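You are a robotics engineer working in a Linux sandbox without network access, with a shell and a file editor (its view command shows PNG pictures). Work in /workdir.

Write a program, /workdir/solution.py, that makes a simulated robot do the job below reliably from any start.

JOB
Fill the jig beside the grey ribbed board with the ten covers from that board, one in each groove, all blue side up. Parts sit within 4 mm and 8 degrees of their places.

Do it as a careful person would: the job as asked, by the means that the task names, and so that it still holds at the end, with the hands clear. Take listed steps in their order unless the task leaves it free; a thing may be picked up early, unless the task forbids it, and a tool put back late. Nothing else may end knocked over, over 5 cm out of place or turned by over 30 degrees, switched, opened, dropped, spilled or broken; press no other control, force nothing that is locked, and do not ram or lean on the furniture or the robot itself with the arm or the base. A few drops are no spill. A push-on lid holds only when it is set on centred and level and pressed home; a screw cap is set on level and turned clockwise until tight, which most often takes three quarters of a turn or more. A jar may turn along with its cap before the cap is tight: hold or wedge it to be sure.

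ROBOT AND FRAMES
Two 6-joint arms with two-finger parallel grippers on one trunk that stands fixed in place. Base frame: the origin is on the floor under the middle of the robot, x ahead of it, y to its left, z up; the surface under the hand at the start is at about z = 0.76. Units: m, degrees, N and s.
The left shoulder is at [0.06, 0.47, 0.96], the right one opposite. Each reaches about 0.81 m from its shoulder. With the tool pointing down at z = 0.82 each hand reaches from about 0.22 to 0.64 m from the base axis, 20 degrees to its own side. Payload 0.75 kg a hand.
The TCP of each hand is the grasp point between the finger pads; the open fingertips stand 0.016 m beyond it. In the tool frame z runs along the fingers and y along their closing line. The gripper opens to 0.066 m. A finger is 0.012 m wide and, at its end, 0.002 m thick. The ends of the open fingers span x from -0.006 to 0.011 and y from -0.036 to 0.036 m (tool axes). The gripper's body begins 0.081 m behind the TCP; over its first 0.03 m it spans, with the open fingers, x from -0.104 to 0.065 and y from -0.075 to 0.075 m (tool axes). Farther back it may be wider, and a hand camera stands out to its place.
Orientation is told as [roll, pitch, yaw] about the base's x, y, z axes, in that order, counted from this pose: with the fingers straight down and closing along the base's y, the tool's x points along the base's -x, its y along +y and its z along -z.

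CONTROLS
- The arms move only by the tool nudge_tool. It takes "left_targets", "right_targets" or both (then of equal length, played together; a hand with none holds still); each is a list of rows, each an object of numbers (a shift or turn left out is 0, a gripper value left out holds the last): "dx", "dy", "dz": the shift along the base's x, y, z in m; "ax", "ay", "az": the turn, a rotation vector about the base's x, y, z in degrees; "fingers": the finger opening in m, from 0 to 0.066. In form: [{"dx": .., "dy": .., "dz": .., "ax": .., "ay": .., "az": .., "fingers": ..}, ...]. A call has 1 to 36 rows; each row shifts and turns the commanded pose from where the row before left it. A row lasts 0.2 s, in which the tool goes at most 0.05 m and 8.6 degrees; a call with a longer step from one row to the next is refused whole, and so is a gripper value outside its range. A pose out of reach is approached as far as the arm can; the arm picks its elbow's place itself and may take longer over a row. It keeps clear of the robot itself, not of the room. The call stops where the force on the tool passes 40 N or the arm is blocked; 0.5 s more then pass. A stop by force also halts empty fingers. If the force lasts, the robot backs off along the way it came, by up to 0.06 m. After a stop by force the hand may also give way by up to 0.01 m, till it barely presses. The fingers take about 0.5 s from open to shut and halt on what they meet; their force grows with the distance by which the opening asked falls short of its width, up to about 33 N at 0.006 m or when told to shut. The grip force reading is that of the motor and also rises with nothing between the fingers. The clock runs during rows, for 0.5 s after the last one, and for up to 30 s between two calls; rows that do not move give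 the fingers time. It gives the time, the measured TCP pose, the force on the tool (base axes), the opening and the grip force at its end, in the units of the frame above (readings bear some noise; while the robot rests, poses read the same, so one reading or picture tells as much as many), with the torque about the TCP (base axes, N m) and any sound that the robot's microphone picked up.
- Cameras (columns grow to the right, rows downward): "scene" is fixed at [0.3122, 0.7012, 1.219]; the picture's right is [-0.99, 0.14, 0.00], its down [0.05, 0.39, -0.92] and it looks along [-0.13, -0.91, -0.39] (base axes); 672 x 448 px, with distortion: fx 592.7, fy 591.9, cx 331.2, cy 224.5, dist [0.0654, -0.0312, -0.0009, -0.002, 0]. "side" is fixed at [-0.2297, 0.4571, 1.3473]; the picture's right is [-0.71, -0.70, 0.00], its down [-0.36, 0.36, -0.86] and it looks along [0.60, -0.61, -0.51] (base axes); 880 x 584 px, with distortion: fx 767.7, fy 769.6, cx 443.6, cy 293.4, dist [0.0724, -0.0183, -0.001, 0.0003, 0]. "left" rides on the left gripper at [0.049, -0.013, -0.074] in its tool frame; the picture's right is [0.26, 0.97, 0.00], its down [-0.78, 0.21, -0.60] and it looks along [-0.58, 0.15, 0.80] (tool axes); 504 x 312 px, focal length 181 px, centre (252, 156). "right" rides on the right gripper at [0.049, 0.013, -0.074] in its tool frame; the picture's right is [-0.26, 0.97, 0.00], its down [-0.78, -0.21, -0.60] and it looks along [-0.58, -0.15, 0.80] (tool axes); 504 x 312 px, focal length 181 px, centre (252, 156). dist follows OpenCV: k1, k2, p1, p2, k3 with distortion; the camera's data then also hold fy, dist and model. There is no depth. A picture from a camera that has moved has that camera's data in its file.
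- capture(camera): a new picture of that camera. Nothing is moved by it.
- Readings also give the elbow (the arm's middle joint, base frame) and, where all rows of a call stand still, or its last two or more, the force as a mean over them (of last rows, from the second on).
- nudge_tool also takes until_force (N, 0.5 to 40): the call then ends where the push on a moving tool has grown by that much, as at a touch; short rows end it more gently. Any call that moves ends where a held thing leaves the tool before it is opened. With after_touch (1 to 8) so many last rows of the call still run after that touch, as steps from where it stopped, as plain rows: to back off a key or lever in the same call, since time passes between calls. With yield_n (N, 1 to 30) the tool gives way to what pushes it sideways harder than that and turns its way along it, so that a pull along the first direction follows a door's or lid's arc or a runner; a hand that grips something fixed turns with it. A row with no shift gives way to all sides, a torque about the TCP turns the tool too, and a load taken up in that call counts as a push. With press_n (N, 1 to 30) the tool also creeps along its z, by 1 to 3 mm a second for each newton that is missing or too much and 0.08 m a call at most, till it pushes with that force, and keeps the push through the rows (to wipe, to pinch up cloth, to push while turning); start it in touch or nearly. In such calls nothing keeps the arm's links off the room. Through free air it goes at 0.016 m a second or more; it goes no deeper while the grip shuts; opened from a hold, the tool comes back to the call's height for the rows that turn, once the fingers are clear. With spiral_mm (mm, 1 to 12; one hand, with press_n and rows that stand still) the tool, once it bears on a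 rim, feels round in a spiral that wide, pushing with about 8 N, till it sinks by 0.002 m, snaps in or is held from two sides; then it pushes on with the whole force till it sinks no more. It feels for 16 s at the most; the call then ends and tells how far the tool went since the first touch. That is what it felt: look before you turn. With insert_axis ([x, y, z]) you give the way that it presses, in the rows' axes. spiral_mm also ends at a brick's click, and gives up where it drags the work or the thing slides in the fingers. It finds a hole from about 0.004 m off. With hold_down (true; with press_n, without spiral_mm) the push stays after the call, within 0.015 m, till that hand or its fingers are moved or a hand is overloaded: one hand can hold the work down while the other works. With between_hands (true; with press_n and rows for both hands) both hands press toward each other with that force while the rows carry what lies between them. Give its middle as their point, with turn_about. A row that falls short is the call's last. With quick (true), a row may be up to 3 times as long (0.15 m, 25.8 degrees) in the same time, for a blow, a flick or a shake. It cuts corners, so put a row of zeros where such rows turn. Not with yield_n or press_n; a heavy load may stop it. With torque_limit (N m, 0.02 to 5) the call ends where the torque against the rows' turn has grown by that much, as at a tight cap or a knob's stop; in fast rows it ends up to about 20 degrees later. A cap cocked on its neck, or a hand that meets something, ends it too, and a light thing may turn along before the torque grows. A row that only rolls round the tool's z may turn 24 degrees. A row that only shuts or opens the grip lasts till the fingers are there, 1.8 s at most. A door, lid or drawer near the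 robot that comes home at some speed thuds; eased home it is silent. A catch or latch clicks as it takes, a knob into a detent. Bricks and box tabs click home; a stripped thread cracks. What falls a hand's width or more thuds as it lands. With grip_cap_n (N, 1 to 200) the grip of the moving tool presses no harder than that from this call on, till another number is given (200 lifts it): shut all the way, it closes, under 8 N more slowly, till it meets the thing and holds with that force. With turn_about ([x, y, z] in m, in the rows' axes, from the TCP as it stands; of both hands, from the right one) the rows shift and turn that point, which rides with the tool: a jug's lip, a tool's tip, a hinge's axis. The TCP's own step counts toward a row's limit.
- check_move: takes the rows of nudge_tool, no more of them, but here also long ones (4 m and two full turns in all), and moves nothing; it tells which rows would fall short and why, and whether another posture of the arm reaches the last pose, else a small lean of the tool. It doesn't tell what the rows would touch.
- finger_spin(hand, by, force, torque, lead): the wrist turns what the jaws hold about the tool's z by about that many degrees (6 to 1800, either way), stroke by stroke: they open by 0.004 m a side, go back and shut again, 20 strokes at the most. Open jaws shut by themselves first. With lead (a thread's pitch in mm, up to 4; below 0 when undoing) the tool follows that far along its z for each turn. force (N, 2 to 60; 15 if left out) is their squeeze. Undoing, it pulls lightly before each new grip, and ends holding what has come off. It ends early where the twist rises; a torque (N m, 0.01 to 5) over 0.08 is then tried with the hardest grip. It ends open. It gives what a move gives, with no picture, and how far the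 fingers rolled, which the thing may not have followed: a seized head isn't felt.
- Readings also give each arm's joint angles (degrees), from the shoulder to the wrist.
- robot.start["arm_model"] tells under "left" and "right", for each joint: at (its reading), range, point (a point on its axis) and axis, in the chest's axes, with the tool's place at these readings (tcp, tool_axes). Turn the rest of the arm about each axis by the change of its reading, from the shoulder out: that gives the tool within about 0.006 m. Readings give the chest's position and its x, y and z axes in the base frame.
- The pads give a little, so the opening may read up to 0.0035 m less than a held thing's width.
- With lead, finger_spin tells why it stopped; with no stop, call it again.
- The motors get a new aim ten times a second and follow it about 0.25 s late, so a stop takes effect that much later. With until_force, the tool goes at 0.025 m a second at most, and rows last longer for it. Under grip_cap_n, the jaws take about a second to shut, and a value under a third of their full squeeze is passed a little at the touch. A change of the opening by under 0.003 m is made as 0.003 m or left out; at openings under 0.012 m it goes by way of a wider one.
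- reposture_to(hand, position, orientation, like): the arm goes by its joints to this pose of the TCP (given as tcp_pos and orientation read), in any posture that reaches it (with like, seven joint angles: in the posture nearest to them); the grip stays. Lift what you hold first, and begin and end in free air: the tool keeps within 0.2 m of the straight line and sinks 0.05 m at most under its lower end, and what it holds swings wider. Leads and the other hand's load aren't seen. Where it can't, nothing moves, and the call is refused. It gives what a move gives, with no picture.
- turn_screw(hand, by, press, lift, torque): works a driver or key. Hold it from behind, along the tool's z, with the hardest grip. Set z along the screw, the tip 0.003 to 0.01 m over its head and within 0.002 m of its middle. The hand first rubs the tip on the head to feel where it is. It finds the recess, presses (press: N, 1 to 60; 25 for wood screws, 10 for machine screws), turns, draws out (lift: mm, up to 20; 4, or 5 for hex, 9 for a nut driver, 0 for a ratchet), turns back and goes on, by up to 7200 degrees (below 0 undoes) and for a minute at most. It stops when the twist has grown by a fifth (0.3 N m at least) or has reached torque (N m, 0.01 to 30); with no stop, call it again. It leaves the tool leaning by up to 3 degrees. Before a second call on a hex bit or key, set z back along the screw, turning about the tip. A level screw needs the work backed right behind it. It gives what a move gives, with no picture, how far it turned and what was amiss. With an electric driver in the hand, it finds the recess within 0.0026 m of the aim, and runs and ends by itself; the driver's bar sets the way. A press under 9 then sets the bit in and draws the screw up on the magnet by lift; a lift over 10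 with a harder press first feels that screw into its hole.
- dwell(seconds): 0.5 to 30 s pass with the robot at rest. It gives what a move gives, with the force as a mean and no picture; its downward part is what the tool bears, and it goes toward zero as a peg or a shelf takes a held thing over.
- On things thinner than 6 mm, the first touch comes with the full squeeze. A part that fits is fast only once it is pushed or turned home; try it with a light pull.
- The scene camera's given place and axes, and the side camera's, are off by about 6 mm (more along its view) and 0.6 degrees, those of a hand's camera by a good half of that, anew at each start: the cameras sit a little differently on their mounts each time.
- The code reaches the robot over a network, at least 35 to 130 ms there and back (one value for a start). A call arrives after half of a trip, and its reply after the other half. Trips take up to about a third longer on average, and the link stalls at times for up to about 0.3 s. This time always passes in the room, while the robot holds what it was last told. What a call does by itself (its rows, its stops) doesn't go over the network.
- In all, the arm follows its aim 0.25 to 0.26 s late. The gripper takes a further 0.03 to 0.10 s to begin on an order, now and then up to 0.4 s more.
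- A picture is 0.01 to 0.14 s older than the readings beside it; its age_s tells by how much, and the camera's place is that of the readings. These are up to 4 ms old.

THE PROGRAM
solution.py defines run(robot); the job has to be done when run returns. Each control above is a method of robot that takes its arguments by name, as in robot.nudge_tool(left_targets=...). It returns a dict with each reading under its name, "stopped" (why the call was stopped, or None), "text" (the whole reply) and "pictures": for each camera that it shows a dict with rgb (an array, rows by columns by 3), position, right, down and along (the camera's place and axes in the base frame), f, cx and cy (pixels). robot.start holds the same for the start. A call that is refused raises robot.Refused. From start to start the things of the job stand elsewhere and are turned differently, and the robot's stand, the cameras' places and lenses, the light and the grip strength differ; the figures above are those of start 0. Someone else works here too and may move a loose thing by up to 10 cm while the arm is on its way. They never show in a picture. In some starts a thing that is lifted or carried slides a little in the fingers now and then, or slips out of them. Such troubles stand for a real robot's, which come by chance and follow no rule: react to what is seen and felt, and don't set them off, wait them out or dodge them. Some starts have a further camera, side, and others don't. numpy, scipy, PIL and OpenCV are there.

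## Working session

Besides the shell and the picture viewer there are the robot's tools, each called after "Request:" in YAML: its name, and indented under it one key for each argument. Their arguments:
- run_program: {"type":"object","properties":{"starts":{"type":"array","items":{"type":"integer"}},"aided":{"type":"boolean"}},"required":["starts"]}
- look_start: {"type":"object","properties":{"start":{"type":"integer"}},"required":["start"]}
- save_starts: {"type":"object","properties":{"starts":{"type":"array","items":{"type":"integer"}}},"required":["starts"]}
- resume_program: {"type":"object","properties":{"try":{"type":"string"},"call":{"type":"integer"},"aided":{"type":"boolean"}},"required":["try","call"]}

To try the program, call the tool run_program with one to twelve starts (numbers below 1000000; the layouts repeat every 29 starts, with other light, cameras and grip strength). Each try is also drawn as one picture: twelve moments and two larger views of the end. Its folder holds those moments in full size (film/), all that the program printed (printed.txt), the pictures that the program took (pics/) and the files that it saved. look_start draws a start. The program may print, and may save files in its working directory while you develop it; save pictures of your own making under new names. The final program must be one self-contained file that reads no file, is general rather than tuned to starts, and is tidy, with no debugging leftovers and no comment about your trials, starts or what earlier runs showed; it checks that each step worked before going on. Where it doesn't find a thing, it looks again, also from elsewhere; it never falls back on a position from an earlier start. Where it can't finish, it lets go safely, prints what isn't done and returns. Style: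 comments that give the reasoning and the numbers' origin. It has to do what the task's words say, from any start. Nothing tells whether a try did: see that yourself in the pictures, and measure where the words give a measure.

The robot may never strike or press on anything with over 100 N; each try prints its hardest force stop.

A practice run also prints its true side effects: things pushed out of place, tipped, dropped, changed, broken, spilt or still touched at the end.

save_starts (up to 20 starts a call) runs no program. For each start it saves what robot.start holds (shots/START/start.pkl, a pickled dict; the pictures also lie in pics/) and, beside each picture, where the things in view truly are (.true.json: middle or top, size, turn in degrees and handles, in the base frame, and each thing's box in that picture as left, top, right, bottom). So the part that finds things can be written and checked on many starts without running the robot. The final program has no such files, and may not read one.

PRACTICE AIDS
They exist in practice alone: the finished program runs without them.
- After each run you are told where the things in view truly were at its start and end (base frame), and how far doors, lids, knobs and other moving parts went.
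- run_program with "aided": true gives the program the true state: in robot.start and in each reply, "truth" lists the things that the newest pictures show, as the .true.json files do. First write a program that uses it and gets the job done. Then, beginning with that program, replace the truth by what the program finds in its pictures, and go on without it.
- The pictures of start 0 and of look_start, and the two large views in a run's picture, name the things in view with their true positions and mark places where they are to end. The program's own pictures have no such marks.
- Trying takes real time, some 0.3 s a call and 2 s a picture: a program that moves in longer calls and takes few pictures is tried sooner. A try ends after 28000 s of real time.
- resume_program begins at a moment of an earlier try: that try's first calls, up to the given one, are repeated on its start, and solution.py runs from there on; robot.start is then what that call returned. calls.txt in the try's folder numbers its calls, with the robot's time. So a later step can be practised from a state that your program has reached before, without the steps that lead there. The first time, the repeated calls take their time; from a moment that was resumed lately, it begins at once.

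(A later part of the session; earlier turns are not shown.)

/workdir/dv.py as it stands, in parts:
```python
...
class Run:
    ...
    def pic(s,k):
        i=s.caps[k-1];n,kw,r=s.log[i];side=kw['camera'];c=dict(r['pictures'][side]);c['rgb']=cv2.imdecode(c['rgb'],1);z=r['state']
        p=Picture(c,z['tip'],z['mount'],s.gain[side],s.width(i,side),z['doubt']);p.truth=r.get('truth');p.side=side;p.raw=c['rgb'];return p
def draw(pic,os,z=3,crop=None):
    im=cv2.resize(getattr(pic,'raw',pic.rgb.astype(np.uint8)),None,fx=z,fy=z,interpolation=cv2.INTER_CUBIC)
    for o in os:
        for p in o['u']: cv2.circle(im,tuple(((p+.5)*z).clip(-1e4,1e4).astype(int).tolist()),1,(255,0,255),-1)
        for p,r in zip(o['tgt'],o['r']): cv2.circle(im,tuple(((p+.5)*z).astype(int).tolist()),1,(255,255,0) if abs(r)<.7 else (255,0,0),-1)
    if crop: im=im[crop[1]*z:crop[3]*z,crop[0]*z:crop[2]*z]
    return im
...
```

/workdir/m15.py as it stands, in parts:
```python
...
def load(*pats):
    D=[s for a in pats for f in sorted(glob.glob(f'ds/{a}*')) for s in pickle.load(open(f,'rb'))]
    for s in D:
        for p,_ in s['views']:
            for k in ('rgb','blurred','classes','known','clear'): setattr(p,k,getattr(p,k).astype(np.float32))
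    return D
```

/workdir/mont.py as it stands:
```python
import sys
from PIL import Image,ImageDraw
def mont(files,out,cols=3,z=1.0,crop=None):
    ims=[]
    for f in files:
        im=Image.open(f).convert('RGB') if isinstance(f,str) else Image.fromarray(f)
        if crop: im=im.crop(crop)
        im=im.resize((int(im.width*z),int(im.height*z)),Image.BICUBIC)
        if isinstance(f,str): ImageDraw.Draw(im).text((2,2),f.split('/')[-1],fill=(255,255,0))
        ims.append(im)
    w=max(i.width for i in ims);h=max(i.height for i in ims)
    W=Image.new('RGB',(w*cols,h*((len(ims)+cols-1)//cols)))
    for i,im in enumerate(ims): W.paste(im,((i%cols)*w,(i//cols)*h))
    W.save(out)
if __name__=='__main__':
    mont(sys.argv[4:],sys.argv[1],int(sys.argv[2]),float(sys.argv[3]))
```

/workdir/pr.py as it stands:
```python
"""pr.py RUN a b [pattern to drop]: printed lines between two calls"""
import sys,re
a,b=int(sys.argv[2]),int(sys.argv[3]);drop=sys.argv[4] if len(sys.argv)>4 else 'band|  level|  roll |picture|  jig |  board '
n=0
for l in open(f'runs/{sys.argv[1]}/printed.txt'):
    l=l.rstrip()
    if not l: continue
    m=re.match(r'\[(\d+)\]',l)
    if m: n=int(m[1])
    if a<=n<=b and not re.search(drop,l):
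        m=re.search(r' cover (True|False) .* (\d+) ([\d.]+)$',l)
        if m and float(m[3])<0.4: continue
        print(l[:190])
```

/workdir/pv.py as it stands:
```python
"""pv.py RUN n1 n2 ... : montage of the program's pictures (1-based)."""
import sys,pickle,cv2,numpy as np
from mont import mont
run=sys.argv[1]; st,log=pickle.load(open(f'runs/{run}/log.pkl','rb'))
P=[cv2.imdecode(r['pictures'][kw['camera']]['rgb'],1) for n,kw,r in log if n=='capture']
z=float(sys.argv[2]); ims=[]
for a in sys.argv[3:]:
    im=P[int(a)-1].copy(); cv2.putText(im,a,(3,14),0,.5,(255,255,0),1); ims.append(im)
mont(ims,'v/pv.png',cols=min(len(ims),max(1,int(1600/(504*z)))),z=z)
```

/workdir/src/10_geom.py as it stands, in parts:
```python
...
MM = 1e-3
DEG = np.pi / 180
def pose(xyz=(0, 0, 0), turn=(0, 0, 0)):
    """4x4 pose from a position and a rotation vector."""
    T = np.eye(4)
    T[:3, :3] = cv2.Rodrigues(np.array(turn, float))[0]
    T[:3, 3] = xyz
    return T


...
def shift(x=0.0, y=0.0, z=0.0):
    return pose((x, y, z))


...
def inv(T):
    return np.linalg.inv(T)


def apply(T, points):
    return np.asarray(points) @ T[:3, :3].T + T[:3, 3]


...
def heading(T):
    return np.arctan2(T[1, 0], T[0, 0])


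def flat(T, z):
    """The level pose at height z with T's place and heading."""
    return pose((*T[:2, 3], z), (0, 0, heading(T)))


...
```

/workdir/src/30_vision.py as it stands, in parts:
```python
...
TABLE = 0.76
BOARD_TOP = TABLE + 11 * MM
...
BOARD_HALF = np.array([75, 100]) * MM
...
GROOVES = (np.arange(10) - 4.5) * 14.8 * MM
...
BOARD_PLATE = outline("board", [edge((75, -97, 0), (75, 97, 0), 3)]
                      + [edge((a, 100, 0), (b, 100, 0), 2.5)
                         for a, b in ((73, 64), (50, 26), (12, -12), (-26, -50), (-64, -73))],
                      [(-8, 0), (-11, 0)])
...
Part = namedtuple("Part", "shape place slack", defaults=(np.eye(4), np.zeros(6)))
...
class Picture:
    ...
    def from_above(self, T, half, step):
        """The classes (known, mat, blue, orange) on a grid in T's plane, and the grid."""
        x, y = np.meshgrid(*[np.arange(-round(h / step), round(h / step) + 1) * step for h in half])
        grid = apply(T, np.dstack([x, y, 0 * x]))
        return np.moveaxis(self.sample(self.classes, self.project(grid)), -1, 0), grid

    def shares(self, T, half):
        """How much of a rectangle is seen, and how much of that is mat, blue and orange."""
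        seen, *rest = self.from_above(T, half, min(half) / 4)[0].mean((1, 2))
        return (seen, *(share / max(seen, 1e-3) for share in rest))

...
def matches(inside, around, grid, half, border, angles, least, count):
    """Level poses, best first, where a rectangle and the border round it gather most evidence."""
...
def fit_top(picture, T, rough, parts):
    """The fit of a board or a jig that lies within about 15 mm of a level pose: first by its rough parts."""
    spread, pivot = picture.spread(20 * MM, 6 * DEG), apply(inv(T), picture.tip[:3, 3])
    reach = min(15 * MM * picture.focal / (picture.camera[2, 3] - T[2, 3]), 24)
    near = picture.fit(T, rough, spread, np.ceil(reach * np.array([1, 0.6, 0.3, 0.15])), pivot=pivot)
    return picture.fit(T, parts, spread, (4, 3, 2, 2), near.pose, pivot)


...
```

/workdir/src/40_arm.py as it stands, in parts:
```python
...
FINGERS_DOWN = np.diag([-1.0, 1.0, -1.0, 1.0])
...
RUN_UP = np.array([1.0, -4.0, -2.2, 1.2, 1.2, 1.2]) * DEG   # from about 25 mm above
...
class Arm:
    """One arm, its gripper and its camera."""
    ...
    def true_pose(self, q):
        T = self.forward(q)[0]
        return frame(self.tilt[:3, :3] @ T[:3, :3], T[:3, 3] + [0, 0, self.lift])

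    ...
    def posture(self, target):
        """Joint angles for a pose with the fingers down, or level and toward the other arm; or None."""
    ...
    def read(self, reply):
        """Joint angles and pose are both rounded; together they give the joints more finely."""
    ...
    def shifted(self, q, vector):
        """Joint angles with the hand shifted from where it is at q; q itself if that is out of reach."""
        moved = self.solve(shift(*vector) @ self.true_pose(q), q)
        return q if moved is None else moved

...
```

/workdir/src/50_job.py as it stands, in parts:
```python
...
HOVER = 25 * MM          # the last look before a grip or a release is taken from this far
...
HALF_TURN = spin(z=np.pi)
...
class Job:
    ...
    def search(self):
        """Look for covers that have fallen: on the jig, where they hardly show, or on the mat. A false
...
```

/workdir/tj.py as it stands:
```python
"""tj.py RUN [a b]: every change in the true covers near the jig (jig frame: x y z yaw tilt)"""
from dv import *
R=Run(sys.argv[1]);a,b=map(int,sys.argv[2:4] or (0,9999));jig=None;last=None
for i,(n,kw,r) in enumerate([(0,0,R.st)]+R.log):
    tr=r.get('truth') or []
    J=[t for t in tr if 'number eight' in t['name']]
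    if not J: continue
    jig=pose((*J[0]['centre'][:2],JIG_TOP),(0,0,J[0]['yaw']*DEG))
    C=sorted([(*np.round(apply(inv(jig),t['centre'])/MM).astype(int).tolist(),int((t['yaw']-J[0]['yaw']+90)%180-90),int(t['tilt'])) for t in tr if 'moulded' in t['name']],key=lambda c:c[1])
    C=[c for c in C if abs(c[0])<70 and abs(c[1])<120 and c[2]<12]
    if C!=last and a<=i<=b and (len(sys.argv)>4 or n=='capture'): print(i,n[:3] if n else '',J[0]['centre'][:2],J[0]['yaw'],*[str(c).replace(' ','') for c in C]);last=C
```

```bash
cd /workdir && python3 pv.py 032_start68 1.05 75 76 77 78 && cp v/pv.png v/a.png && python3 pv.py 032_start64 1.5 180 181 400 420 && python3 pr.py 032_start64 900 1100 'band|roll|level|picture|jig \[|board \[' | cut -c1-150 | head -90
```

```text
[900]    settle 0 [-0.3  5.4 -7.9]
[901]    settle 1 [-0.   6.2 -8. ]
[902]    settle 2 [ 1.9  4.5 -7.9]
[902]   shut 0.0186 [ 1.9  4.5 -6.7]
Setback: the fingers don't close on a cover.
[920]     cover False [378.3 120.4 763. ] -170 58 1.0
[920]  stock 1 9 []
[920] choose left False [378.3 120.4 763. ] -170 lean 0 effort 227
[922]     cover False [383.1 120.7 763.1] -168 58 1.0
[922]   away [-5.1  0.2 -1.  -0.4  0.5 -1.2]
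[923]    settle 0 [ 1.6  3.7 -6.4]
[924]    settle 1 [-0.6  4.9 -6.5]
[925]    settle 2 [ 0.2  4.4 -6.5]
[925]   shut 0.0191 [ 0.2  4.4 -6.5]
[929]     cover False [383.2 120.8 763. ] -168 58 1.0
[929]   away [-0.6 -0.7 -0.6 -0.1  0.1 -0. ]
[930]    settle 0 [ 0.6  5.4 -7.9]
[931]    settle 1 [ 0.6  6.2 -7.8]
[932]    settle 2 [-0.2  5.  -7.6]
[932]   shut 0.0193 [-0.2  5.  -6.4]
Setback: the fingers don't close on a cover.
[950]     cover False [379.1 120.3 762.9] -170 58 1.0
[950]  stock 1 9 []
[950] choose left False [379.1 120.3 762.9] -170 lean 0 effort 257
[952]     cover False [383.1 120.6 763.1] -168 54 0.93
[952]   away [-4.1 -0.  -1.7 -0.9  0.6 -1.3]
[953]    settle 0 [-4.7  0.3 -7.3]
[954]    settle 1 [-6.1  1.4 -7.1]
[955]    settle 2 [-5.   0.1 -7.2]
[956]    settle 0 [-4.9  0.2 -7.1]
[957]    settle 1 [-5.6  0.6 -7.2]
[958]    settle 2 [-3.9  1.  -6.9]
[959]    settle 0 [-4.9  1.  -7.2]
[960]    settle 1 [-5.8  1.6 -7.2]
[961]    settle 2 [-5.1  0.6 -7. ]
[961]   shut 0.0658 [-5.1 -1.4 -7. ]
[965]     cover False [383.3 121.  763.1] -168 54 0.93
[965]   away [-0.1 -1.7  1.5 -0.1 -0.1  0.2]
[966]    settle 0 [-4.9  1.4 -8.3]
[967]    settle 1 [-5.   0.9 -8.4]
[968]    settle 2 [-6.2  1.4 -8.3]
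[969]    settle 0 [-5.8  1.5 -8.3]
[970]    settle 1 [-5.7  1.1 -8.4]
[971]    settle 2 [-5.1  1.2 -8.3]
[972]    settle 0 [-5.5  1.6 -8.5]
[973]    settle 1 [-5.5  1.2 -8.5]
[974]    settle 2 [-4.4 -0.  -8.4]
[974]   shut 0.066 [-4.4 -2.  -7.2]
Setback: the fingers don't close on a cover.
[991]     cover False [380.  120.5 762.9] -169 58 1.0
[991]  stock 1 9 []
[991] choose left False [380.  120.5 762.9] -169 lean 0 effort 287
[993]     cover False [384.1 121.4 763.1] -168 58 1.0
[993]   away [-4.9 -0.9 -1.4 -0.3  0.3 -0.8]
[994]    settle 0 [ 1.5  3.8 -6.8]
[995]    settle 1 [ 0.2  4.3 -6.9]
[996]    settle 2 [ 1.1  3.9 -6.7]
[996]   shut 0.0191 [ 1.1  3.9 -6.7]
[1000]     cover False [384.5 121.  763. ] -168 58 1.0
[1000]   away [ 1.2  0.3  1.  -0.   0.2 -0. ]
[1001]    settle 0 [ 0.6  4.6 -8. ]
[1002]    settle 1 [ 1.3  5.  -8. ]
[1003]    settle 2 [-0.4  5.7 -8. ]
[1003]   shut 0.0196 [-0.4  5.7 -6.8]
Setback: the fingers don't close on a cover.
[1021]     cover False [380.  121.1 762.9] -170 58 1.0
[1021]  stock 1 9 []
[1021] choose left False [380.  121.1 762.9] -170 lean 0 effort 317
[1023]     cover False [384.8 121.4 763.1] -168 58 1.0
[1023]   away [-5.2 -0.2 -0.7 -0.4  0.4 -1.3]
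[1024]    settle 0 [-0.1  3.6 -7. ]
[1025]    settle 1 [ 0.9  4.1 -6.8]
[1026]    settle 2 [ 0.9  4.9 -6.9]
[1026]   shut 0.0195 [ 0.9  4.9 -6.9]
[1030]     cover False [384.9 121.4 763. ] -168 58 1.0
[1030]   away [-1.1 -0.1  0.1  0.   0.  -0.2]
[1031]    settle 0 [ 0.3  5.2 -8.3]
[1032]    settle 1 [ 1.8  5.8 -8.1]
[1033]    settle 2 [ 0.8  5.7 -8.1]
[1033]   shut 0.0193 [ 0.8  5.7 -6.9]
Setback: the fingers don't close on a cover.
[1051]     cover False [381.8 120.6 763. ] -170 58 1.0
[1051]  stock 1 9 []
[1051] choose left False [381.8 120.6 763. ] -170 lean 0 effort 347
[1053]     cover False [385.  121.  763.1] -168 52 0.9
[1053]   away [-4.1 -1.7 -0.6 -0.7  0.5 -1.2]
[1054]    settle 0 [-5.1  1.4 -6.9]
[1055]    settle 1 [-4.5  1.2 -6.8]
[1056]    settle 2 [-4.2  0.3 -7. ]
[1057]    settle 0 [-4.4  1.4 -7.1]
```

View /workdir/v/a.png

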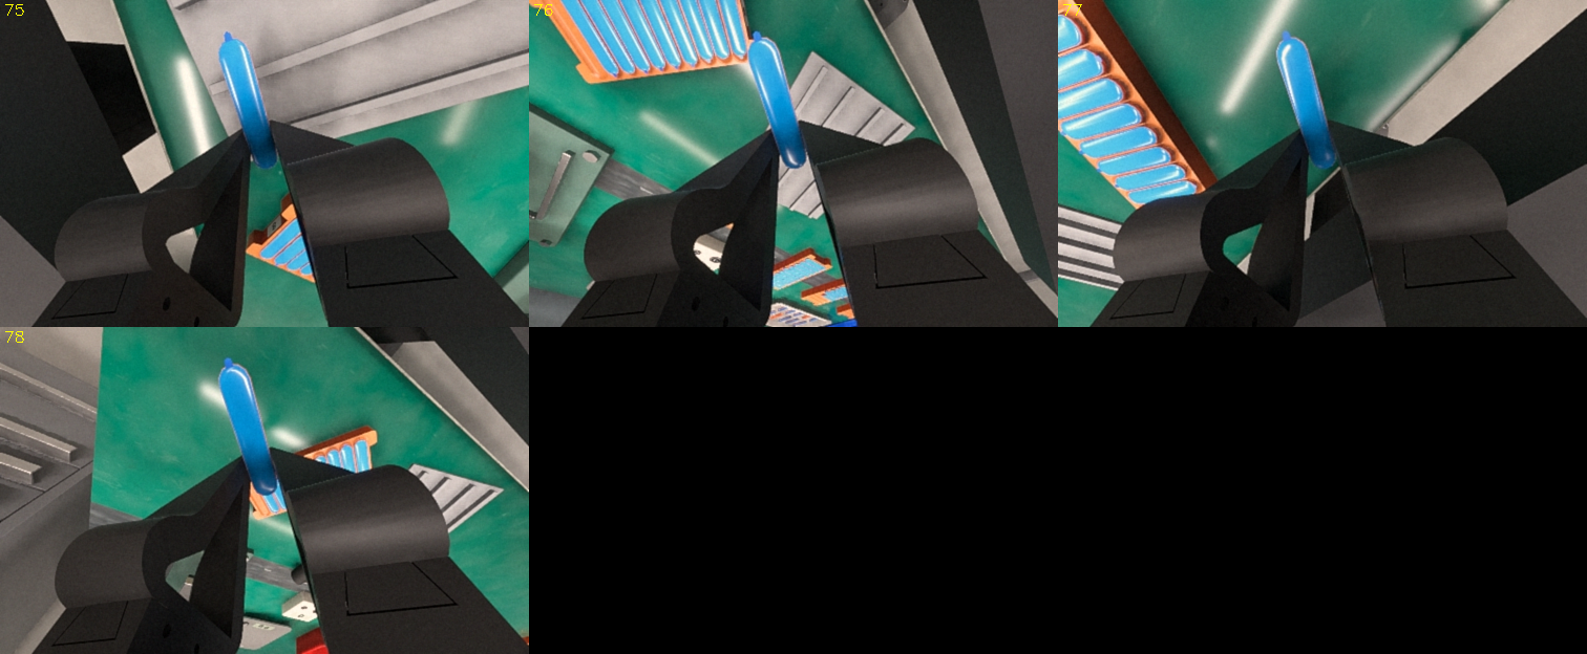

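View /workdir/v/pv.png

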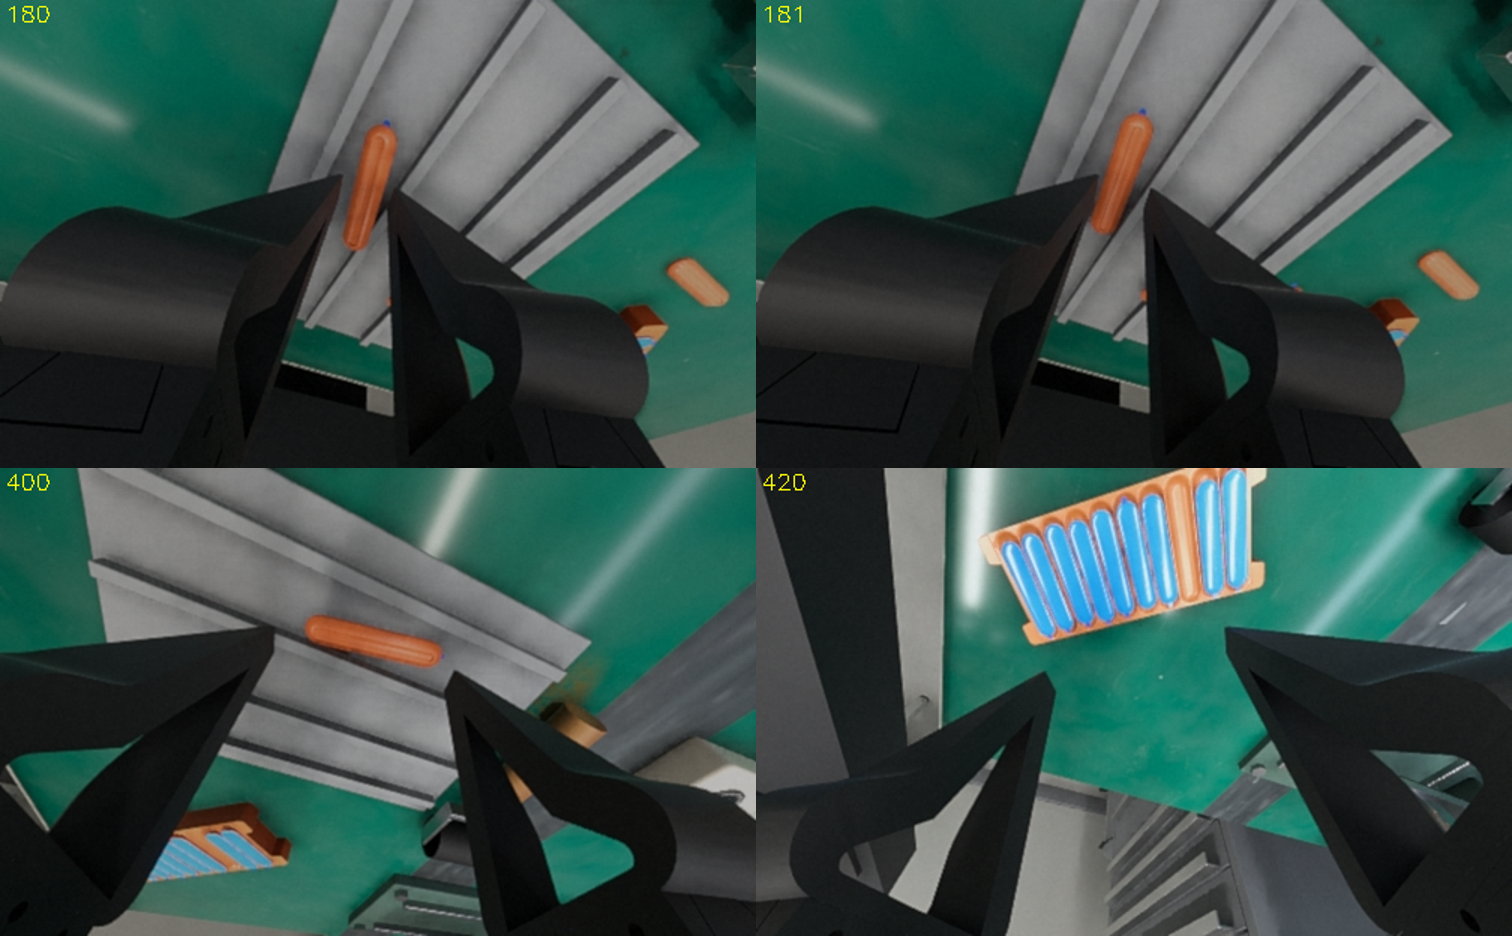

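```bash
cd /workdir && cat > m36.py <<'E'
from dv import *
R=Run('032_start64')
class Rb: start=R.st
for side in('left','right'):
    a=Arm(Rb,side)
    for i in (575,):
        if side=='left':
            for n,kw,r in R.log[:i]:
                if 'left_width' in r: a.read(r)
            q=a.shifted(a.q,[0,0,-HOVER])
        else: q=a.posture(shift(.35,-.12,.776)@FINGERS_DOWN)
        T=a.true_pose(q)
        for s in (1,.55,.3,.16): print(side,s,apply(inv(T),a.true_pose(q+RUN_UP*s)[:3,3])/MM)
        print(' vertical 10mm',(a.shifted(q,[0,0,.01])-q)/DEG)
R=Run('032_start68');board=pose((.335,.082,BOARD_TOP),(0,0,-75*DEG));ims=[]
for k,rad in((75,.04),(76,.15),(78,.15)):
    p=R.pic(k)
    import itertools
    (known, mat, _, orange), grid = p.from_above(shift(*board[:2, 3], TABLE + 4 * MM), np.full(2, rad + 0.13), 3 * MM)
    starts = matches(known - 4 * mat - orange, mat - 0.4 * (known - mat - orange), grid, BOARD_HALF, 15 * MM, heading(board) + np.arange(-45, 45, 3) * DEG, 0.15, 3)
    D=[]
    for T in starts+[board]:
        f=fit_top(p,flat(T,BOARD_TOP),[Part(BOARD_PLATE)],[Part(BOARD_PLATE)]);D.append(p.debug)
        print(k,f.pose[:3,3]/MM,round(heading(f.pose)/DEG),f.count,round(f.share,2),np.array(p.shares(f.pose@shift(z=-8*MM),BOARD_HALF-5*MM)))
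    ims.append(draw(p,D,2))
mont(ims,'v/a.png',cols=2,z=.8)
E
python3 m36.py
cat > m37.py <<'E'
import glob,re,numpy as np
for d in sorted(glob.glob('runs/03[012]*')):
    L=open(d+'/printed.txt').read().splitlines();c=[]
    for a,b in zip(L,L[1:]):
        m=re.search(r'level (\d+) ([\d.]+)',a)
        if m and 'board [' in b: c.append((int(m[1]),float(m[2])))
    c=np.array(c);print(d,len(c),np.percentile(c[:,0],[0,5,25,50]),np.percentile(c[:,1],[0,5,25,50]),sorted(map(tuple,c.tolist()))[:4])
E
python3 m37.py
```

```text
left 1 [ -4.09  25.98 -43.89]
left 0.55 [ -1.88  14.73 -23.83]
left 0.3 [ -0.92   8.16 -12.9 ]
left 0.16 [-0.46  4.39 -6.85]
 vertical 10mm [ 0.   -1.1  -0.16 -0.07  1.26  0.12]
right 1 [ -4.63  24.24 -42.23]
right 0.55 [ -2.96  13.67 -22.9 ]
right 0.3 [ -1.74   7.55 -12.39]
right 0.16 [-0.97  4.06 -6.58]
 vertical 10mm [ 0.   -1.13 -0.23 -0.    1.37  0.  ]
75 [326.02  83.96 770.46] -92 7 0.09 [0.43 0.05 0.09 0.  ]
75 [330.91  45.74 770.73] -45 5 0.09 [0.44 0.11 0.09 0.  ]
75 [334.31  79.04 770.89] -74 39 0.67 [0.37 0.   0.08 0.  ]
76 [333.66  78.11 771.22] -74 65 0.79 [0.31 0.   0.23 0.  ]
76 [ 318.45 -182.71  776.84] -35 50 0.63 [0.27 0.   0.76 0.11]
76 [ 324.87 -155.47  767.67] -125 59 0.6 [0.38 0.04 0.59 0.32]
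76 [333.67  78.11 771.25] -74 65 0.79 [0.31 0.   0.23 0.  ]
78 [329.28  83.76 768.87] -74 76 1.0 [0.27 0.   0.01 0.  ]
78 [373.01 -93.81 769.83] -51 8 0.09 [0.22 0.14 0.39 0.32]
78 [100.03 -62.49 770.9 ] -89 43 0.84 [0.09 0.   0.   0.  ]
78 [329.27  83.93 768.75] -74 76 1.0 [0.27 0.   0.01 0.  ]
runs/030_start4 24 [112.  117.3 131.  207. ] [0.84  0.863 0.9   0.93 ] [(112.0, 0.88), (117.0, 0.91), (119.0, 0.96), (120.0, 1.0)]
runs/030_start42 21 [ 75.  79. 141. 194.] [0.78 0.84 0.9  0.93] [(75.0, 0.95), (79.0, 0.92), (100.0, 0.94), (108.0, 0.86)]
runs/031_start60 166 [ 79. 112. 117. 120.] [0.67 0.75 0.77 0.8 ] [(79.0, 0.87), (85.0, 0.98), (96.0, 0.83), (99.0, 0.67)]
runs/032_start61 13 [124.  134.2 190.  225. ] [0.88  0.886 0.9   0.92 ] [(124.0, 0.97), (141.0, 0.97), (176.0, 0.91), (190.0, 0.9)]
runs/032_start62 22 [ 75.   110.35 143.25 252.  ] [0.81 0.86 0.89 0.92] [(75.0, 1.0), (110.0, 0.88), (117.0, 0.99), (136.0, 0.96)]
runs/032_start63 19 [115.  118.6 189.  226. ] [0.88  0.88  0.905 0.93 ] [(115.0, 0.9), (119.0, 0.94), (168.0, 0.92), (175.0, 0.96)]
runs/032_start64 175 [ 53.  87.  91. 181.] [0.8   0.847 0.88  0.9  ] [(53.0, 0.88), (59.0, 0.95), (61.0, 1.0), (70.0, 0.8)]
runs/032_start65 24 [ 81.    88.85 136.   197.  ] [0.69   0.86   0.9175 0.945 ] [(81.0, 0.99), (83.0, 0.86), (122.0, 0.95), (127.0, 0.94)]
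runs/032_start66 74 [ 64.    89.25 125.25 181.  ] [0.77   0.8365 0.88   0.91  ] [(64.0, 0.86), (75.0, 0.94), (85.0, 0.9), (86.0, 0.92)]
runs/032_start67 47 [ 54.   64.2 124.5 186. ] [0.75  0.773 0.875 0.93 ] [(54.0, 0.95), (55.0, 0.96), (63.0, 0.75), (67.0, 0.94)]
runs/032_start68 22 [ 63.   67.6 128.  182. ] [0.78  0.791 0.86  0.88 ] [(63.0, 0.78), (66.0, 0.86), (98.0, 0.93), (120.0, 0.87)]
```

View /workdir/v/a.png

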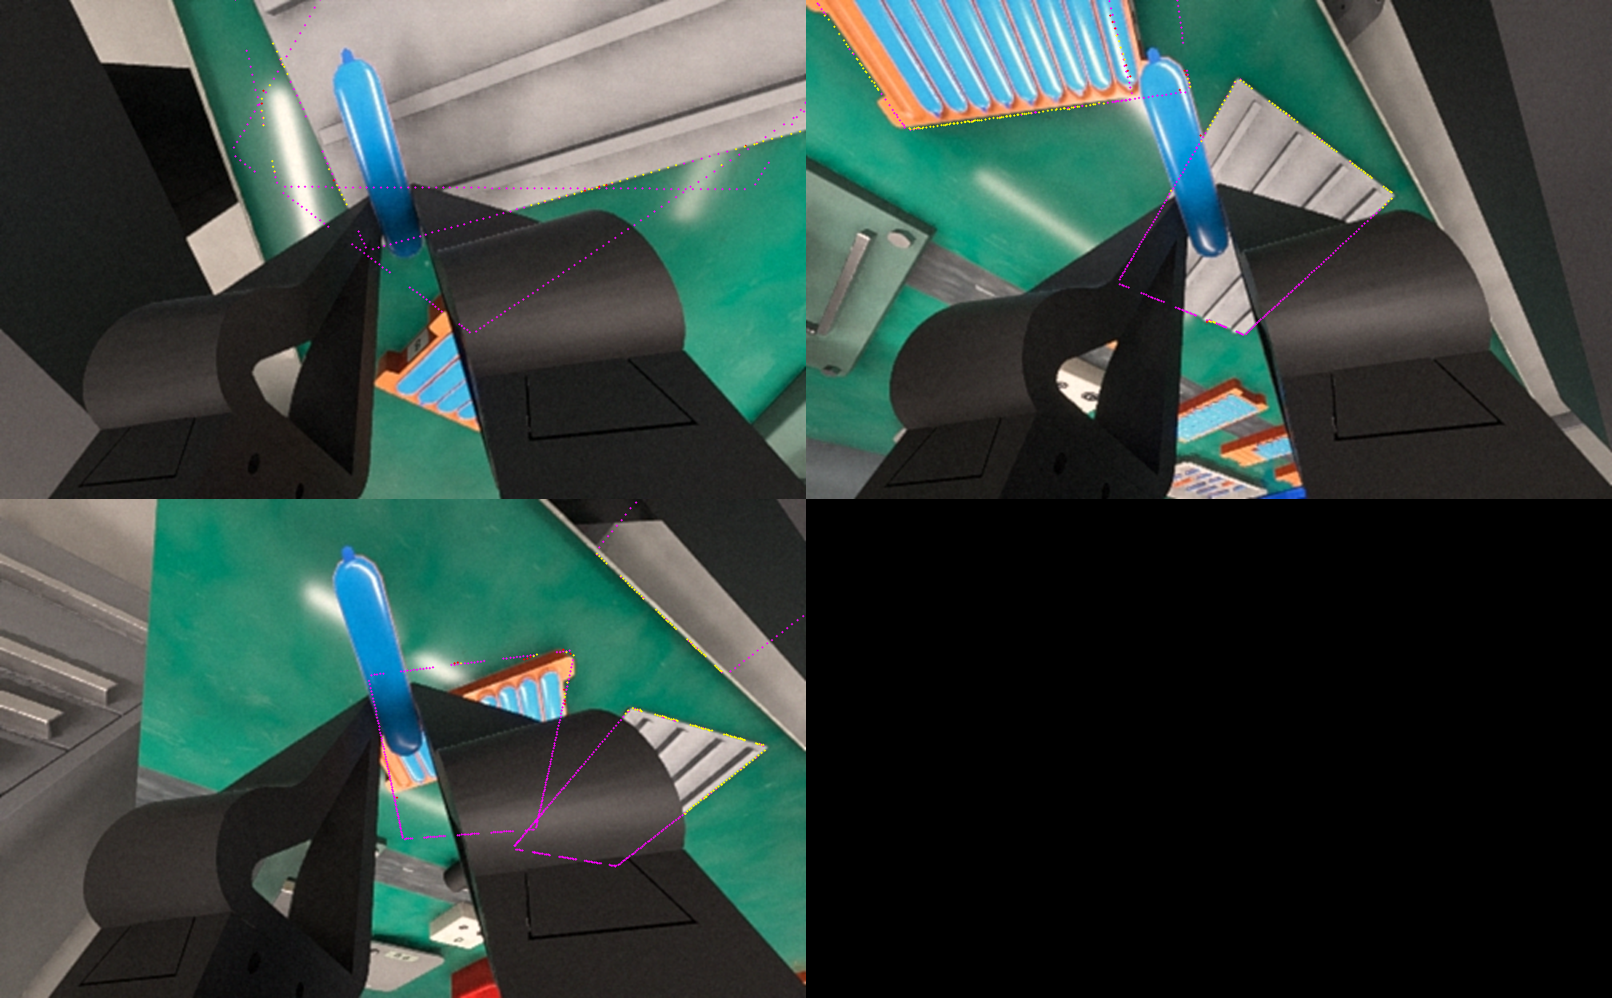

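```bash
cd /workdir && python3 pr.py 032_start66 125 420 'band|roll |level|jig \[|board \[|cover (True|False)|face|held' | grep -v "picture" | cut -c1-170 | head -150
```

```text
[126] fill right 4 1
[128]   miss [ 1.1  3.9 27.   1.2  0.6  0.1] fall 6.2
[129]    settle 0 [0.5 1.3 0.5]
[130]    settle 1 [-0.9 -0.3 -1.4]
[131]    settle 2 [-0.1  0.4  1.2]
[132]    settle 3 [ 1.4  0.4 -0. ]
[133]   miss [ 2.6  0.3  0.8 -0.1 -2.8  0.6] fall 6.5
[134]    settle 0 [-2.5  0.2  0.7]
[135]    settle 1 [ 0.2 -0.3  1.6]
[136]    settle 2 [ 1.4  1.5 -0.8]
[137]    settle 3 [-0.1  0.1  0.1]
[138]   miss [-0.6 -0.8  0.6  0.  -1.1 -0.2] fall 6.7
[141] choose right True [259.3  86.4 776. ] 85 lean -10 effort 16
[144]   away [ 4.8  0.4 -5.5 -2.  -1.6 -0.5]
[145]    settle 0 [0.5 0.6 2.1]
[146]    settle 1 [-0.3  0.2  0.3]
[147]   shut 0.0126 [-0.2  0.3  0.5]
[149] fill right 9 0
Setback: the right hand has lost its cover.
[163]  filled [0 0 0 0 1 1 1 0 0 0] askew [] rolls [ 0.   0.   0.   0.  -2.8 -4.2  2.3  0.   0.   0. ]
[166]  stock 7 3 [(True, array([261., -99., 775.]))]
[166] choose right True [261.2 -99.1 775.1] -78 lean 0 effort -495
[170]   away [ 22.  -41.8  24.4 -20.4  -3.2  10.2]
Setback: a cover isn't where it was.
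[184]  filled [0 0 0 0 1 1 1 0 0 0] askew [] rolls [ 0.   0.   0.   0.  -2.1 -3.   3.1  0.   0.   0. ]
[187]  stock 7 3 [(True, array([260., -99., 774.]))]
[187] choose right True [260.  -99.3 774.5] -80 lean 0 effort -465
[191]   away [ 17.2 -41.6  22.4 -19.1  -3.3   9.2]
[193]   away [-3.8  2.3 -0.2 18.6  0.4 -0.5]
Setback: a cover isn't where it was.
[207]  filled [0 0 0 0 1 1 1 0 0 0] askew [] rolls [ 0.   0.   0.   0.  -2.4 -3.1  2.5  0.   0.   0. ]
[210]  stock 7 3 [(True, array([260., -99., 775.]))]
[210] choose left True [260.1 -99.2 774.8] 100 lean 0 effort -460
[212]   away [-2.   3.2  2.7 -3.1 -0.2  1.3]
[213]    settle 0 [ 1.1 -0.7 -1. ]
[214]    settle 1 [-1.2  1.  -0.8]
[215]    settle 2 [-0.5  1.4 -0.6]
[216]    settle 3 [-0.7  1.3 -0.6]
[217]    settle 4 [ 0.8  1.2 -0.5]
[218]    settle 5 [ 0.9  1.1 -0.6]
[219]   shut 0.0 [ 1.  1. -0.]
Setback: a cover isn't where it was.
[236]  filled [0 0 0 0 1 1 1 0 0 0] askew [] rolls [ 0.   0.   0.   0.  -2.2 -4.5  2.5  0.   0.   0. ]
[239]  stock 7 3 [(True, array([ 263., -105.,  776.]))]
[239] choose right True [ 262.6 -104.5  775.9] -77 lean 0 effort -435
[242]   away [ 21.4 -36.5  22.3 -21.7  -3.1  12. ]
[244]   away [ -6.8  36.5 -14.   24.9   0.3  -0.8]
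Setback: a cover isn't where it was.
[258]  filled [0 0 0 0 1 1 1 0 0 0] askew [] rolls [ 0.   0.   0.   0.  -1.4 -2.   3.9  0.   0.   0. ]
[261]  stock 7 3 [(True, array([ 262., -106.,  776.]))]
[261] choose left True [ 261.6 -105.8  775.6] -79 lean 0 effort -430
[263]   away [  8.3 -24.6  11.5 -20.1  -1.2   9.2]
Setback: a pose is out of the left arm's reach.
[276]  filled [0 0 0 0 1 1 1 0 0 0] askew [] rolls [ 0.   0.   0.   0.  -1.8 -3.4  2.5  0.   0.   0. ]
[279]  stock 7 3 [(True, array([ 263., -105.,  776.]))]
[279] choose right True [ 262.7 -105.3  775.9] 102 lean 0 effort -405
[283]     on jig (array([19.6, 87.1,  7. ]), 15)
[283]   away [14.9 -0.6  8.9  0.5 -0.8 12.5]
Setback: a cover isn't where it was.
[298]  filled [0 0 0 0 1 1 1 0 0 0] askew [] rolls [ 0.   0.   0.   0.  -1.6 -2.6  3.3  0.   0.   0. ]
[301]  stock 7 3 [(True, array([ 261., -105.,  776.]))]
[301] choose left True [ 261.3 -104.9  775.7] -78 lean 0 effort -400
[303]   away [  4.9 -26.1  15.5 -20.5  -1.2   9.6]
Setback: a pose is out of the left arm's reach.
[316]  filled [0 0 0 0 1 1 1 0 0 0] askew [] rolls [ 0.   0.   0.   0.  -2.8 -4.2  2.   0.   0.   0. ]
[319]  stock 7 3 [(True, array([ 262., -105.,  776.]))]
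[319] choose right True [ 262.4 -105.3  776. ] -77 lean 0 effort -375
[323]     on jig (array([22.5, 93.1,  7. ]), -164)
[323]   away [ 20.9 -42.5  20.6 -21.9  -2.2  12.4]
[325]   away [ -7.5  42.7 -13.6  23.6  -0.2  -1.4]
[327]   away [  7.2 -41.5  14.8 -23.3  -0.2   0.8]
[329]   away [ -6.4  40.6 -14.9  23.2   0.2  -0.8]
[331]   away [ 3.6  7.8  1.1 -7.2 -0.5 -0.8]
[332]    settle 0 [ 1.5  1.  -3. ]
[333]    settle 1 [ 1.7  0.9 -3.2]
[334]    settle 2 [ 1.3  1.3 -2.9]
[335]   shut 0.0 [ 0.3  1.5 -2.5]
[339]   away [  1.2 -46.3  14.1 -16.    0.9   2.1]
[341]   away [ -4.1  48.1 -14.6  19.6   0.2  -1.6]
[343]   away [  5.4 -47.6  14.5 -19.6  -0.6   1.5]
Setback: the hand doesn't get above the cover.
[355]  filled [0 0 0 0 1 1 1 0 0 0] askew [] rolls [ 0.   0.   0.   0.  -0.3 -2.   3.8  0.   0.   0. ]
[358]  stock 7 3 [(True, array([ 261., -105.,  775.]))]
[358] choose left True [ 260.9 -105.3  775.3] 101 lean 0 effort -370
[360]   away [-2.   1.7  2.6 -2.8  0.6  2. ]
[361]    settle 0 [ 0.4  1.3 -0.5]
[362]    settle 1 [-1.   1.1 -0.5]
[363]    settle 2 [-0.3  1.3 -0.6]
[364]    settle 3 [-0.5  0.7 -0.9]
[365]    settle 4 [-0.5 -1.8 -1.6]
[366]    settle 5 [-0.8  1.1 -0.6]
[367]   shut 0.0 [ 1.   1.7 -0.4]
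[371]   away [ 3.7  6.4 -3.5 -1.4 -0.8  2.1]
[372]    settle 0 [-1.4  2.6 -1.7]
[373]    settle 1 [-0.1 -0.4 -2.4]
[374]    settle 2 [-0.3  2.5 -2.4]
[375]   shut 0.0 [-0.1  2.6 -1.1]
Setback: the fingers don't close on a cover.
[391]  filled [0 0 0 0 1 1 1 0 0 0] askew [] rolls [ 0.   0.   0.   0.   0.4 -1.5  3.6  0.   0.   0. ]
[394]  stock 7 3 [(True, array([ 253., -113.,  765.]))]
[394] choose right True [337.8  66.4 776. ] -94 lean 5 effort 16
[398]   away [  4.  -13.6  -8.3  -1.   -0.8   1.9]
[400]   away [ 1.2 -0.2  1.2  0.3 -0.2  0.1]
[401]    settle 0 [-0.8 -0.9  1.8]
[402]    settle 1 [0.2 0.2 1.6]
[403]    settle 2 [ 0.9  0.3 -2.1]
[404]    settle 3 [-1.3 -0.1  0.2]
[405]   shut 0.0126 [-0.8  0.4  0.4]
[407] fill right 7 1
[409] fill right 3 1
[411]   miss [-3.8  0.5 24.7 -0.1  5.2 -0.4] fall 7.6
[412]    settle 0 [-0.4  0.7  0.2]
[413]   miss [ 1.3  2.8 -0.7  0.5 -1.8  0.9] fall 7.9
[414]    settle 0 [-0.2 -0.  -0.4]
[415]   miss [-0.5 -1.1  0.8  0.  -1.7 -0.1] fall 7.8
```

```bash
cd /workdir && python3 tj.py 032_start66 90 440 | cut -c1-200 | tail -22; python3 pr.py 032_start61 400 531 'band|level|jig \[|picture|settle|roll [0-47-9]' | cut -c1-170 | head -70
```

```text
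91 cap [0.345, -0.155] 75.0 (1,8,0,1,0) (-2,22,0,1,0)
133 cap [0.345, -0.155] 75.0 (2,-7,7,1,3) (1,8,0,1,0) (-2,22,0,1,0)
138 cap [0.345, -0.155] 75.0 (-1,-9,7,0,0) (1,8,0,1,0) (-2,22,0,1,0)
141 cap [0.345, -0.155] 75.0 (-1,-8,0,1,0) (1,8,0,1,0) (-2,22,0,1,0)
158 cap [0.345, -0.155] 75.0 (-1,-8,0,1,0) (1,8,0,1,0) (-2,22,0,1,0) (16,94,-14,17,0)
223 cap [0.345, -0.155] 75.0 (-1,-8,0,0,0) (1,8,0,1,0) (-2,22,0,1,0) (10,92,-14,17,0)
371 cap [0.346, -0.155] 75.0 (-1,-7,0,0,0) (1,8,0,1,0) (-3,22,0,0,0) (7,95,-14,14,0)
386 cap [0.346, -0.155] 75.0 (-1,-7,0,0,0) (1,8,0,1,0) (-3,22,0,0,0) (2,96,-14,9,0)
413 cap [0.346, -0.155] 75.0 (1,-19,7,1,4) (-1,-7,0,0,0) (1,8,0,1,0) (-3,22,0,0,0) (2,96,-14,9,0)
415 cap [0.346, -0.155] 75.0 (-1,-23,8,0,18) (-1,-7,0,0,0) (1,8,0,1,0) (-3,22,0,0,0) (2,96,-14,9,0)
418 cap [0.346, -0.155] 75.0 (-2,-19,1,2,27) (-1,-7,0,0,0) (1,8,0,1,0) (-3,22,0,0,0) (2,96,-14,9,0)
[400] press 9 False
[406]   pressed [-0.9  0.  -0.3] 8.2
[410]     roll 5 [  1.1   0.1   0.1 -11.1   0.1   0.1] 3.1 56 0.97
[410]     roll 6 [  1.8   0.    0.  -13.3   0.2  -0.1] 2.9 56 0.97
[412]     roll 5 [ 1.1  0.1  0.2 -3.6  0.1  0.3] 2.4 58 1.0
[412]     roll 6 [ 2.  -0.   0.  -4.4 -0.1  0.4] 2.2 57 1.0
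[414]  filled [1 1 1 1 1 1 1 1 1 1] askew [6] rolls [-0.5 -1.9  1.2 -3.2 -1.9 -6.5 -7.7 -7.3 -6.5 -4.3]
[414] press 6 True
[424]   pressed [-0.4  0.2 -0.6] 7.1
[428]     roll 5 [  1.4   0.1   0.1 -10.    0.2   0. ] 3.1 55 0.95
[428]     roll 6 [  1.6   0.    0.  -13.6   0.2  -0.1] 3.0 56 0.97
[430]     roll 5 [ 1.2  0.1  0.1 -2.7 -0.   0.3] 2.5 54 0.93
[430]     roll 6 [ 2.1 -0.1 -0.1 -4.2 -0.   0.1] 2.3 55 0.96
[432]  filled [1 1 1 1 1 1 1 1 1 1] askew [6] rolls [-0.9 -1.8  1.4 -2.8 -1.8 -5.5 -7.7 -6.8 -5.8 -4.4]
[432] press 6 True
[441]   pressed [-1.2 -0.  -0.6] 8.2
[445]     roll 5 [ 1.   0.1  0.1 -8.7  0.2  0. ] 3.1 57 0.98
[445]     roll 6 [  2.1  -0.    0.  -12.6   0.2  -0.2] 2.9 58 1.0
[447]     roll 5 [ 1.1  0.1  0.1 -3.  -0.1  0.4] 2.4 55 0.95
[447]     roll 6 [ 2.2 -0.1 -0.1 -4.4 -0.1  0.2] 2.3 55 0.98
[449]  filled [1 1 1 1 1 1 1 1 1 1] askew [6] rolls [-0.4 -1.3  1.8 -2.5 -0.6 -5.1 -7.5 -6.2 -5.9 -4.2]
[449] press 6 True
[459]   pressed [-0.1 -0.  -0.3] 7.1
[463]     roll 5 [  1.2   0.1   0.1 -10.8   0.1   0.1] 3.1 55 0.95
[463]     roll 6 [  2.    0.1   0.1 -13.    0.1   0.2] 3.0 56 0.97
[465]     roll 5 [ 1.   0.1  0.2 -3.3  0.1  0.3] 2.4 57 0.98
[465]     roll 6 [ 2.4 -0.1 -0.  -4.4 -0.1  0.2] 2.3 55 0.96
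[467]  filled [1 1 1 1 1 1 1 1 1 1] askew [6] rolls [-0.4 -1.4  1.9 -2.4 -1.6 -6.1 -7.6 -6.6 -5.9 -4.1]
[467] press 5 False
[474]   pressed [ 0.7  1.  -0.3] 7.8
[475] press 7 False
[481]   pressed [ 1.4  0.4 -0.1] 7.8
[485]     roll 5 [  1.3   0.    0.1 -13.1   0.2  -0.1] 3.0 57 0.98
[485]     roll 6 [  2.2  -0.1  -0.  -14.1   0.1  -0.2] 2.9 57 0.98
[487]     roll 5 [ 1.2  0.1  0.1 -4.4  0.   0.3] 2.4 55 0.95
[487]     roll 6 [ 2.2 -0.1 -0.  -4.1 -0.   0.3] 2.2 57 1.0
[489]  filled [1 1 1 1 1 1 1 1 1 1] askew [5 6] rolls [-0.8 -1.9  1.1 -3.1 -1.5 -7.7 -7.7 -6.8 -5.4 -4.4]
[489] press 5 True
[500]   pressed [-0.9  0.1 -0.4] 7.1
[504]     roll 5 [ 1.   0.1  0.1 -9.9  0.1  0.1] 3.1 52 0.9
[504]     roll 6 [  2.1   0.    0.1 -11.8   0.1   0.1] 3.0 58 1.0
[506]     roll 5 [ 0.9  0.1  0.1 -4.3  0.   0.3] 2.4 53 0.91
[506]     roll 6 [ 2.3 -0.1 -0.  -3.7 -0.1  0.2] 2.3 56 1.0
[508]  filled [1 1 1 1 1 1 1 1 1 1] askew [] rolls [-0.4 -1.4  1.8 -2.1 -0.8 -6.4 -6.7 -6.3 -4.9 -3. ]
[508] press 4 False
[515]   pressed [-0.1 -1.  -0.6] 8.2
[516] press 6 False
[522]   pressed [-1.  -0.1 -0.2] 8.2
[526]     roll 5 [  1.2   0.1   0.1 -11.2   0.1   0.1] 3.1 55 0.95
[526]     roll 6 [  1.8   0.1   0.1 -11.6   0.    0.2] 3.0 53 0.91
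[528]     roll 5 [ 1.2  0.   0.1 -4.4 -0.   0.4] 2.4 57 0.98
[528]     roll 6 [ 2.5 -0.1 -0.  -3.4 -0.   0.1] 2.2 56 0.98
[530]  filled [1 1 1 1 1 1 1 1 1 1] askew [] rolls [-1.  -1.5  1.6 -2.5 -5.  -6.9 -6.3 -6.5 -4.8 -3. ]
All ten covers lie in the jig, blue side up.
cpu 66.60158059
```

```bash
cd /workdir && cat > m38.py <<'E'
from dv import *
import glob,re,os
rows=[]
for d in sorted(glob.glob('runs/02[689]*')+glob.glob('runs/03*')):
    if not os.path.exists(d+'/log.pkl'): continue
    st,log=pickle.load(open(d+'/log.pkl','rb'))
    L=open(d+'/printed.txt').read().splitlines();cur=[];jig=None
    for l in L:
        m=re.match(r'\[(\d+)\]\s+roll (\d) \[(.*)\] ([\d.]+) (\d+) ([\d.]+)',l)
        if m: cur.append((int(m[1]),int(m[2]),float(m[3].split()[3]),float(m[4])))
        m=re.match(r'\[(\d+)\]\s+jig \[(.*)\] ([-\d.]+)',l)
        if m: jig=float(m[3])
        m=re.match(r'\[(\d+)\]\s+filled',l)
        if m:
            c=int(m[1]);caps=[i+1 for i in range(max(c-12,0),c) if log[i][0]=='capture'][-3:]
            if len(caps)<3: continue
            tr=log[caps[0]-1][2].get('truth') or [];J=[t for t in tr if 'number eight' in t['name']]
            if J:
                T=pose(J[0]['centre'],(0,0,J[0]['yaw']*DEG))
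                if np.cos((J[0]['yaw']-jig)*DEG)<0: T=T@HALF_TURN
                for t in tr:
                    p=apply(inv(T),t['centre'])
                    if 'moulded' in t['name'] and abs(p[0])<.005 and abs(p[1])<.075 and t['tilt']<60 and p[2]<.012:
                        g=np.abs(GROOVES-p[1]).argmin()
                        a=[x for x in cur if x[0]==caps[0] and x[1]==g];b=[x for x in cur if x[0] in caps[1:] and x[1]==g]
                        if a and b: rows.append((t['tilt'],a[0][2],a[0][3],b[0][2],b[0][3],int(d[5:8]),int(d.split('start')[1]),g))
            cur=[]
r=np.array(rows);print(len(r))
z=r[r[:,0]<=1]
for w in (1,.5,.25,0):
    f=lambda r:(w*r[:,1]/r[:,2]**2+r[:,3]/r[:,4]**2)/(w/r[:,2]**2+1/r[:,4]**2)
    print(w,'level: rms',f(z).std().round(2),'pcts',np.percentile(np.abs(f(z)),[90,99,100]),' >7.5:',(np.abs(f(z))>7.5).sum())
    t=r[r[:,0]>=8];u=np.unique(np.c_[t[:,0],np.abs(f(t)).round()],axis=0);print('   tilted',[tuple(map(int,x)) for x in u])
E
python3 m38.py
```

```text
2009
1 level: rms 2.99 pcts [ 4.83  6.86 17.36]  >7.5: 12
   tilted [(8, 1), (8, 11), (8, 12), (9, 5), (10, 9), (10, 11), (11, 1), (12, 0), (12, 1), (12, 12), (13, 17), (14, 12), (15, 12), (16, 1), (18, 26), (18, 40), (18, 41), (19, 14), (19, 15), (19, 24), (19, 25), (21, 19), (22, 1), (22, 21), (22, 27), (23, 19), (23, 22), (23, 37), (24, 6), (25, 30), (26, 27), (26, 33), (27, 24), (27, 26), (28, 27), (29, 26), (29, 40), (29, 41), (30, 37), (31, 39), (37, 6), (37, 7)]
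0.5 level: rms 2.55 pcts [ 4.18  5.92 12.25]  >7.5: 4
   tilted [(8, 5), (8, 10), (8, 11), (8, 12), (9, 9), (10, 8), (10, 11), (11, 4), (12, 1), (12, 3), (12, 4), (12, 11), (13, 17), (14, 11), (15, 12), (16, 2), (18, 26), (18, 39), (18, 40), (18, 41), (19, 12), (19, 13), (19, 15), (19, 23), (19, 25), (21, 18), (22, 5), (22, 21), (22, 26), (23, 11), (23, 17), (23, 22), (23, 36), (24, 9), (25, 30), (26, 26), (26, 32), (27, 24), (27, 25), (27, 26), (28, 26), (29, 26), (29, 39), (29, 40), (29, 41), (30, 35), (31, 40), (37, 9)]
0.25 level: rms 2.31 pcts [3.78 5.52 8.25]  >7.5: 1
   tilted [(8, 8), (8, 9), (8, 10), (8, 12), (9, 12), (10, 7), (10, 10), (11, 6), (12, 2), (12, 5), (12, 11), (13, 16), (14, 11), (15, 11), (16, 5), (18, 26), (18, 38), (18, 39), (18, 41), (19, 11), (19, 12), (19, 14), (19, 23), (19, 25), (21, 18), (22, 8), (22, 22), (22, 26), (23, 3), (23, 16), (23, 22), (23, 34), (24, 11), (25, 30), (26, 26), (26, 32), (27, 24), (27, 25), (27, 26), (28, 26), (29, 26), (29, 38), (29, 39), (29, 41), (30, 34), (31, 40), (37, 12)]
0 level: rms 2.13 pcts [3.5  5.35 7.2 ]  >7.5: 0
   tilted [(8, 8), (8, 10), (8, 12), (8, 14), (9, 16), (10, 6), (10, 10), (11, 8), (12, 4), (12, 7), (12, 11), (13, 16), (14, 10), (15, 11), (16, 7), (18, 25), (18, 36), (18, 37), (18, 38), (18, 40), (19, 10), (19, 14), (19, 23), (19, 25), (21, 17), (22, 14), (22, 22), (22, 24), (23, 13), (23, 14), (23, 22), (24, 14), (25, 30), (26, 25), (26, 31), (27, 24), (27, 25), (28, 25), (29, 26), (29, 36), (29, 37), (29, 38), (29, 40), (30, 32), (31, 41), (37, 15), (37, 16)]
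```

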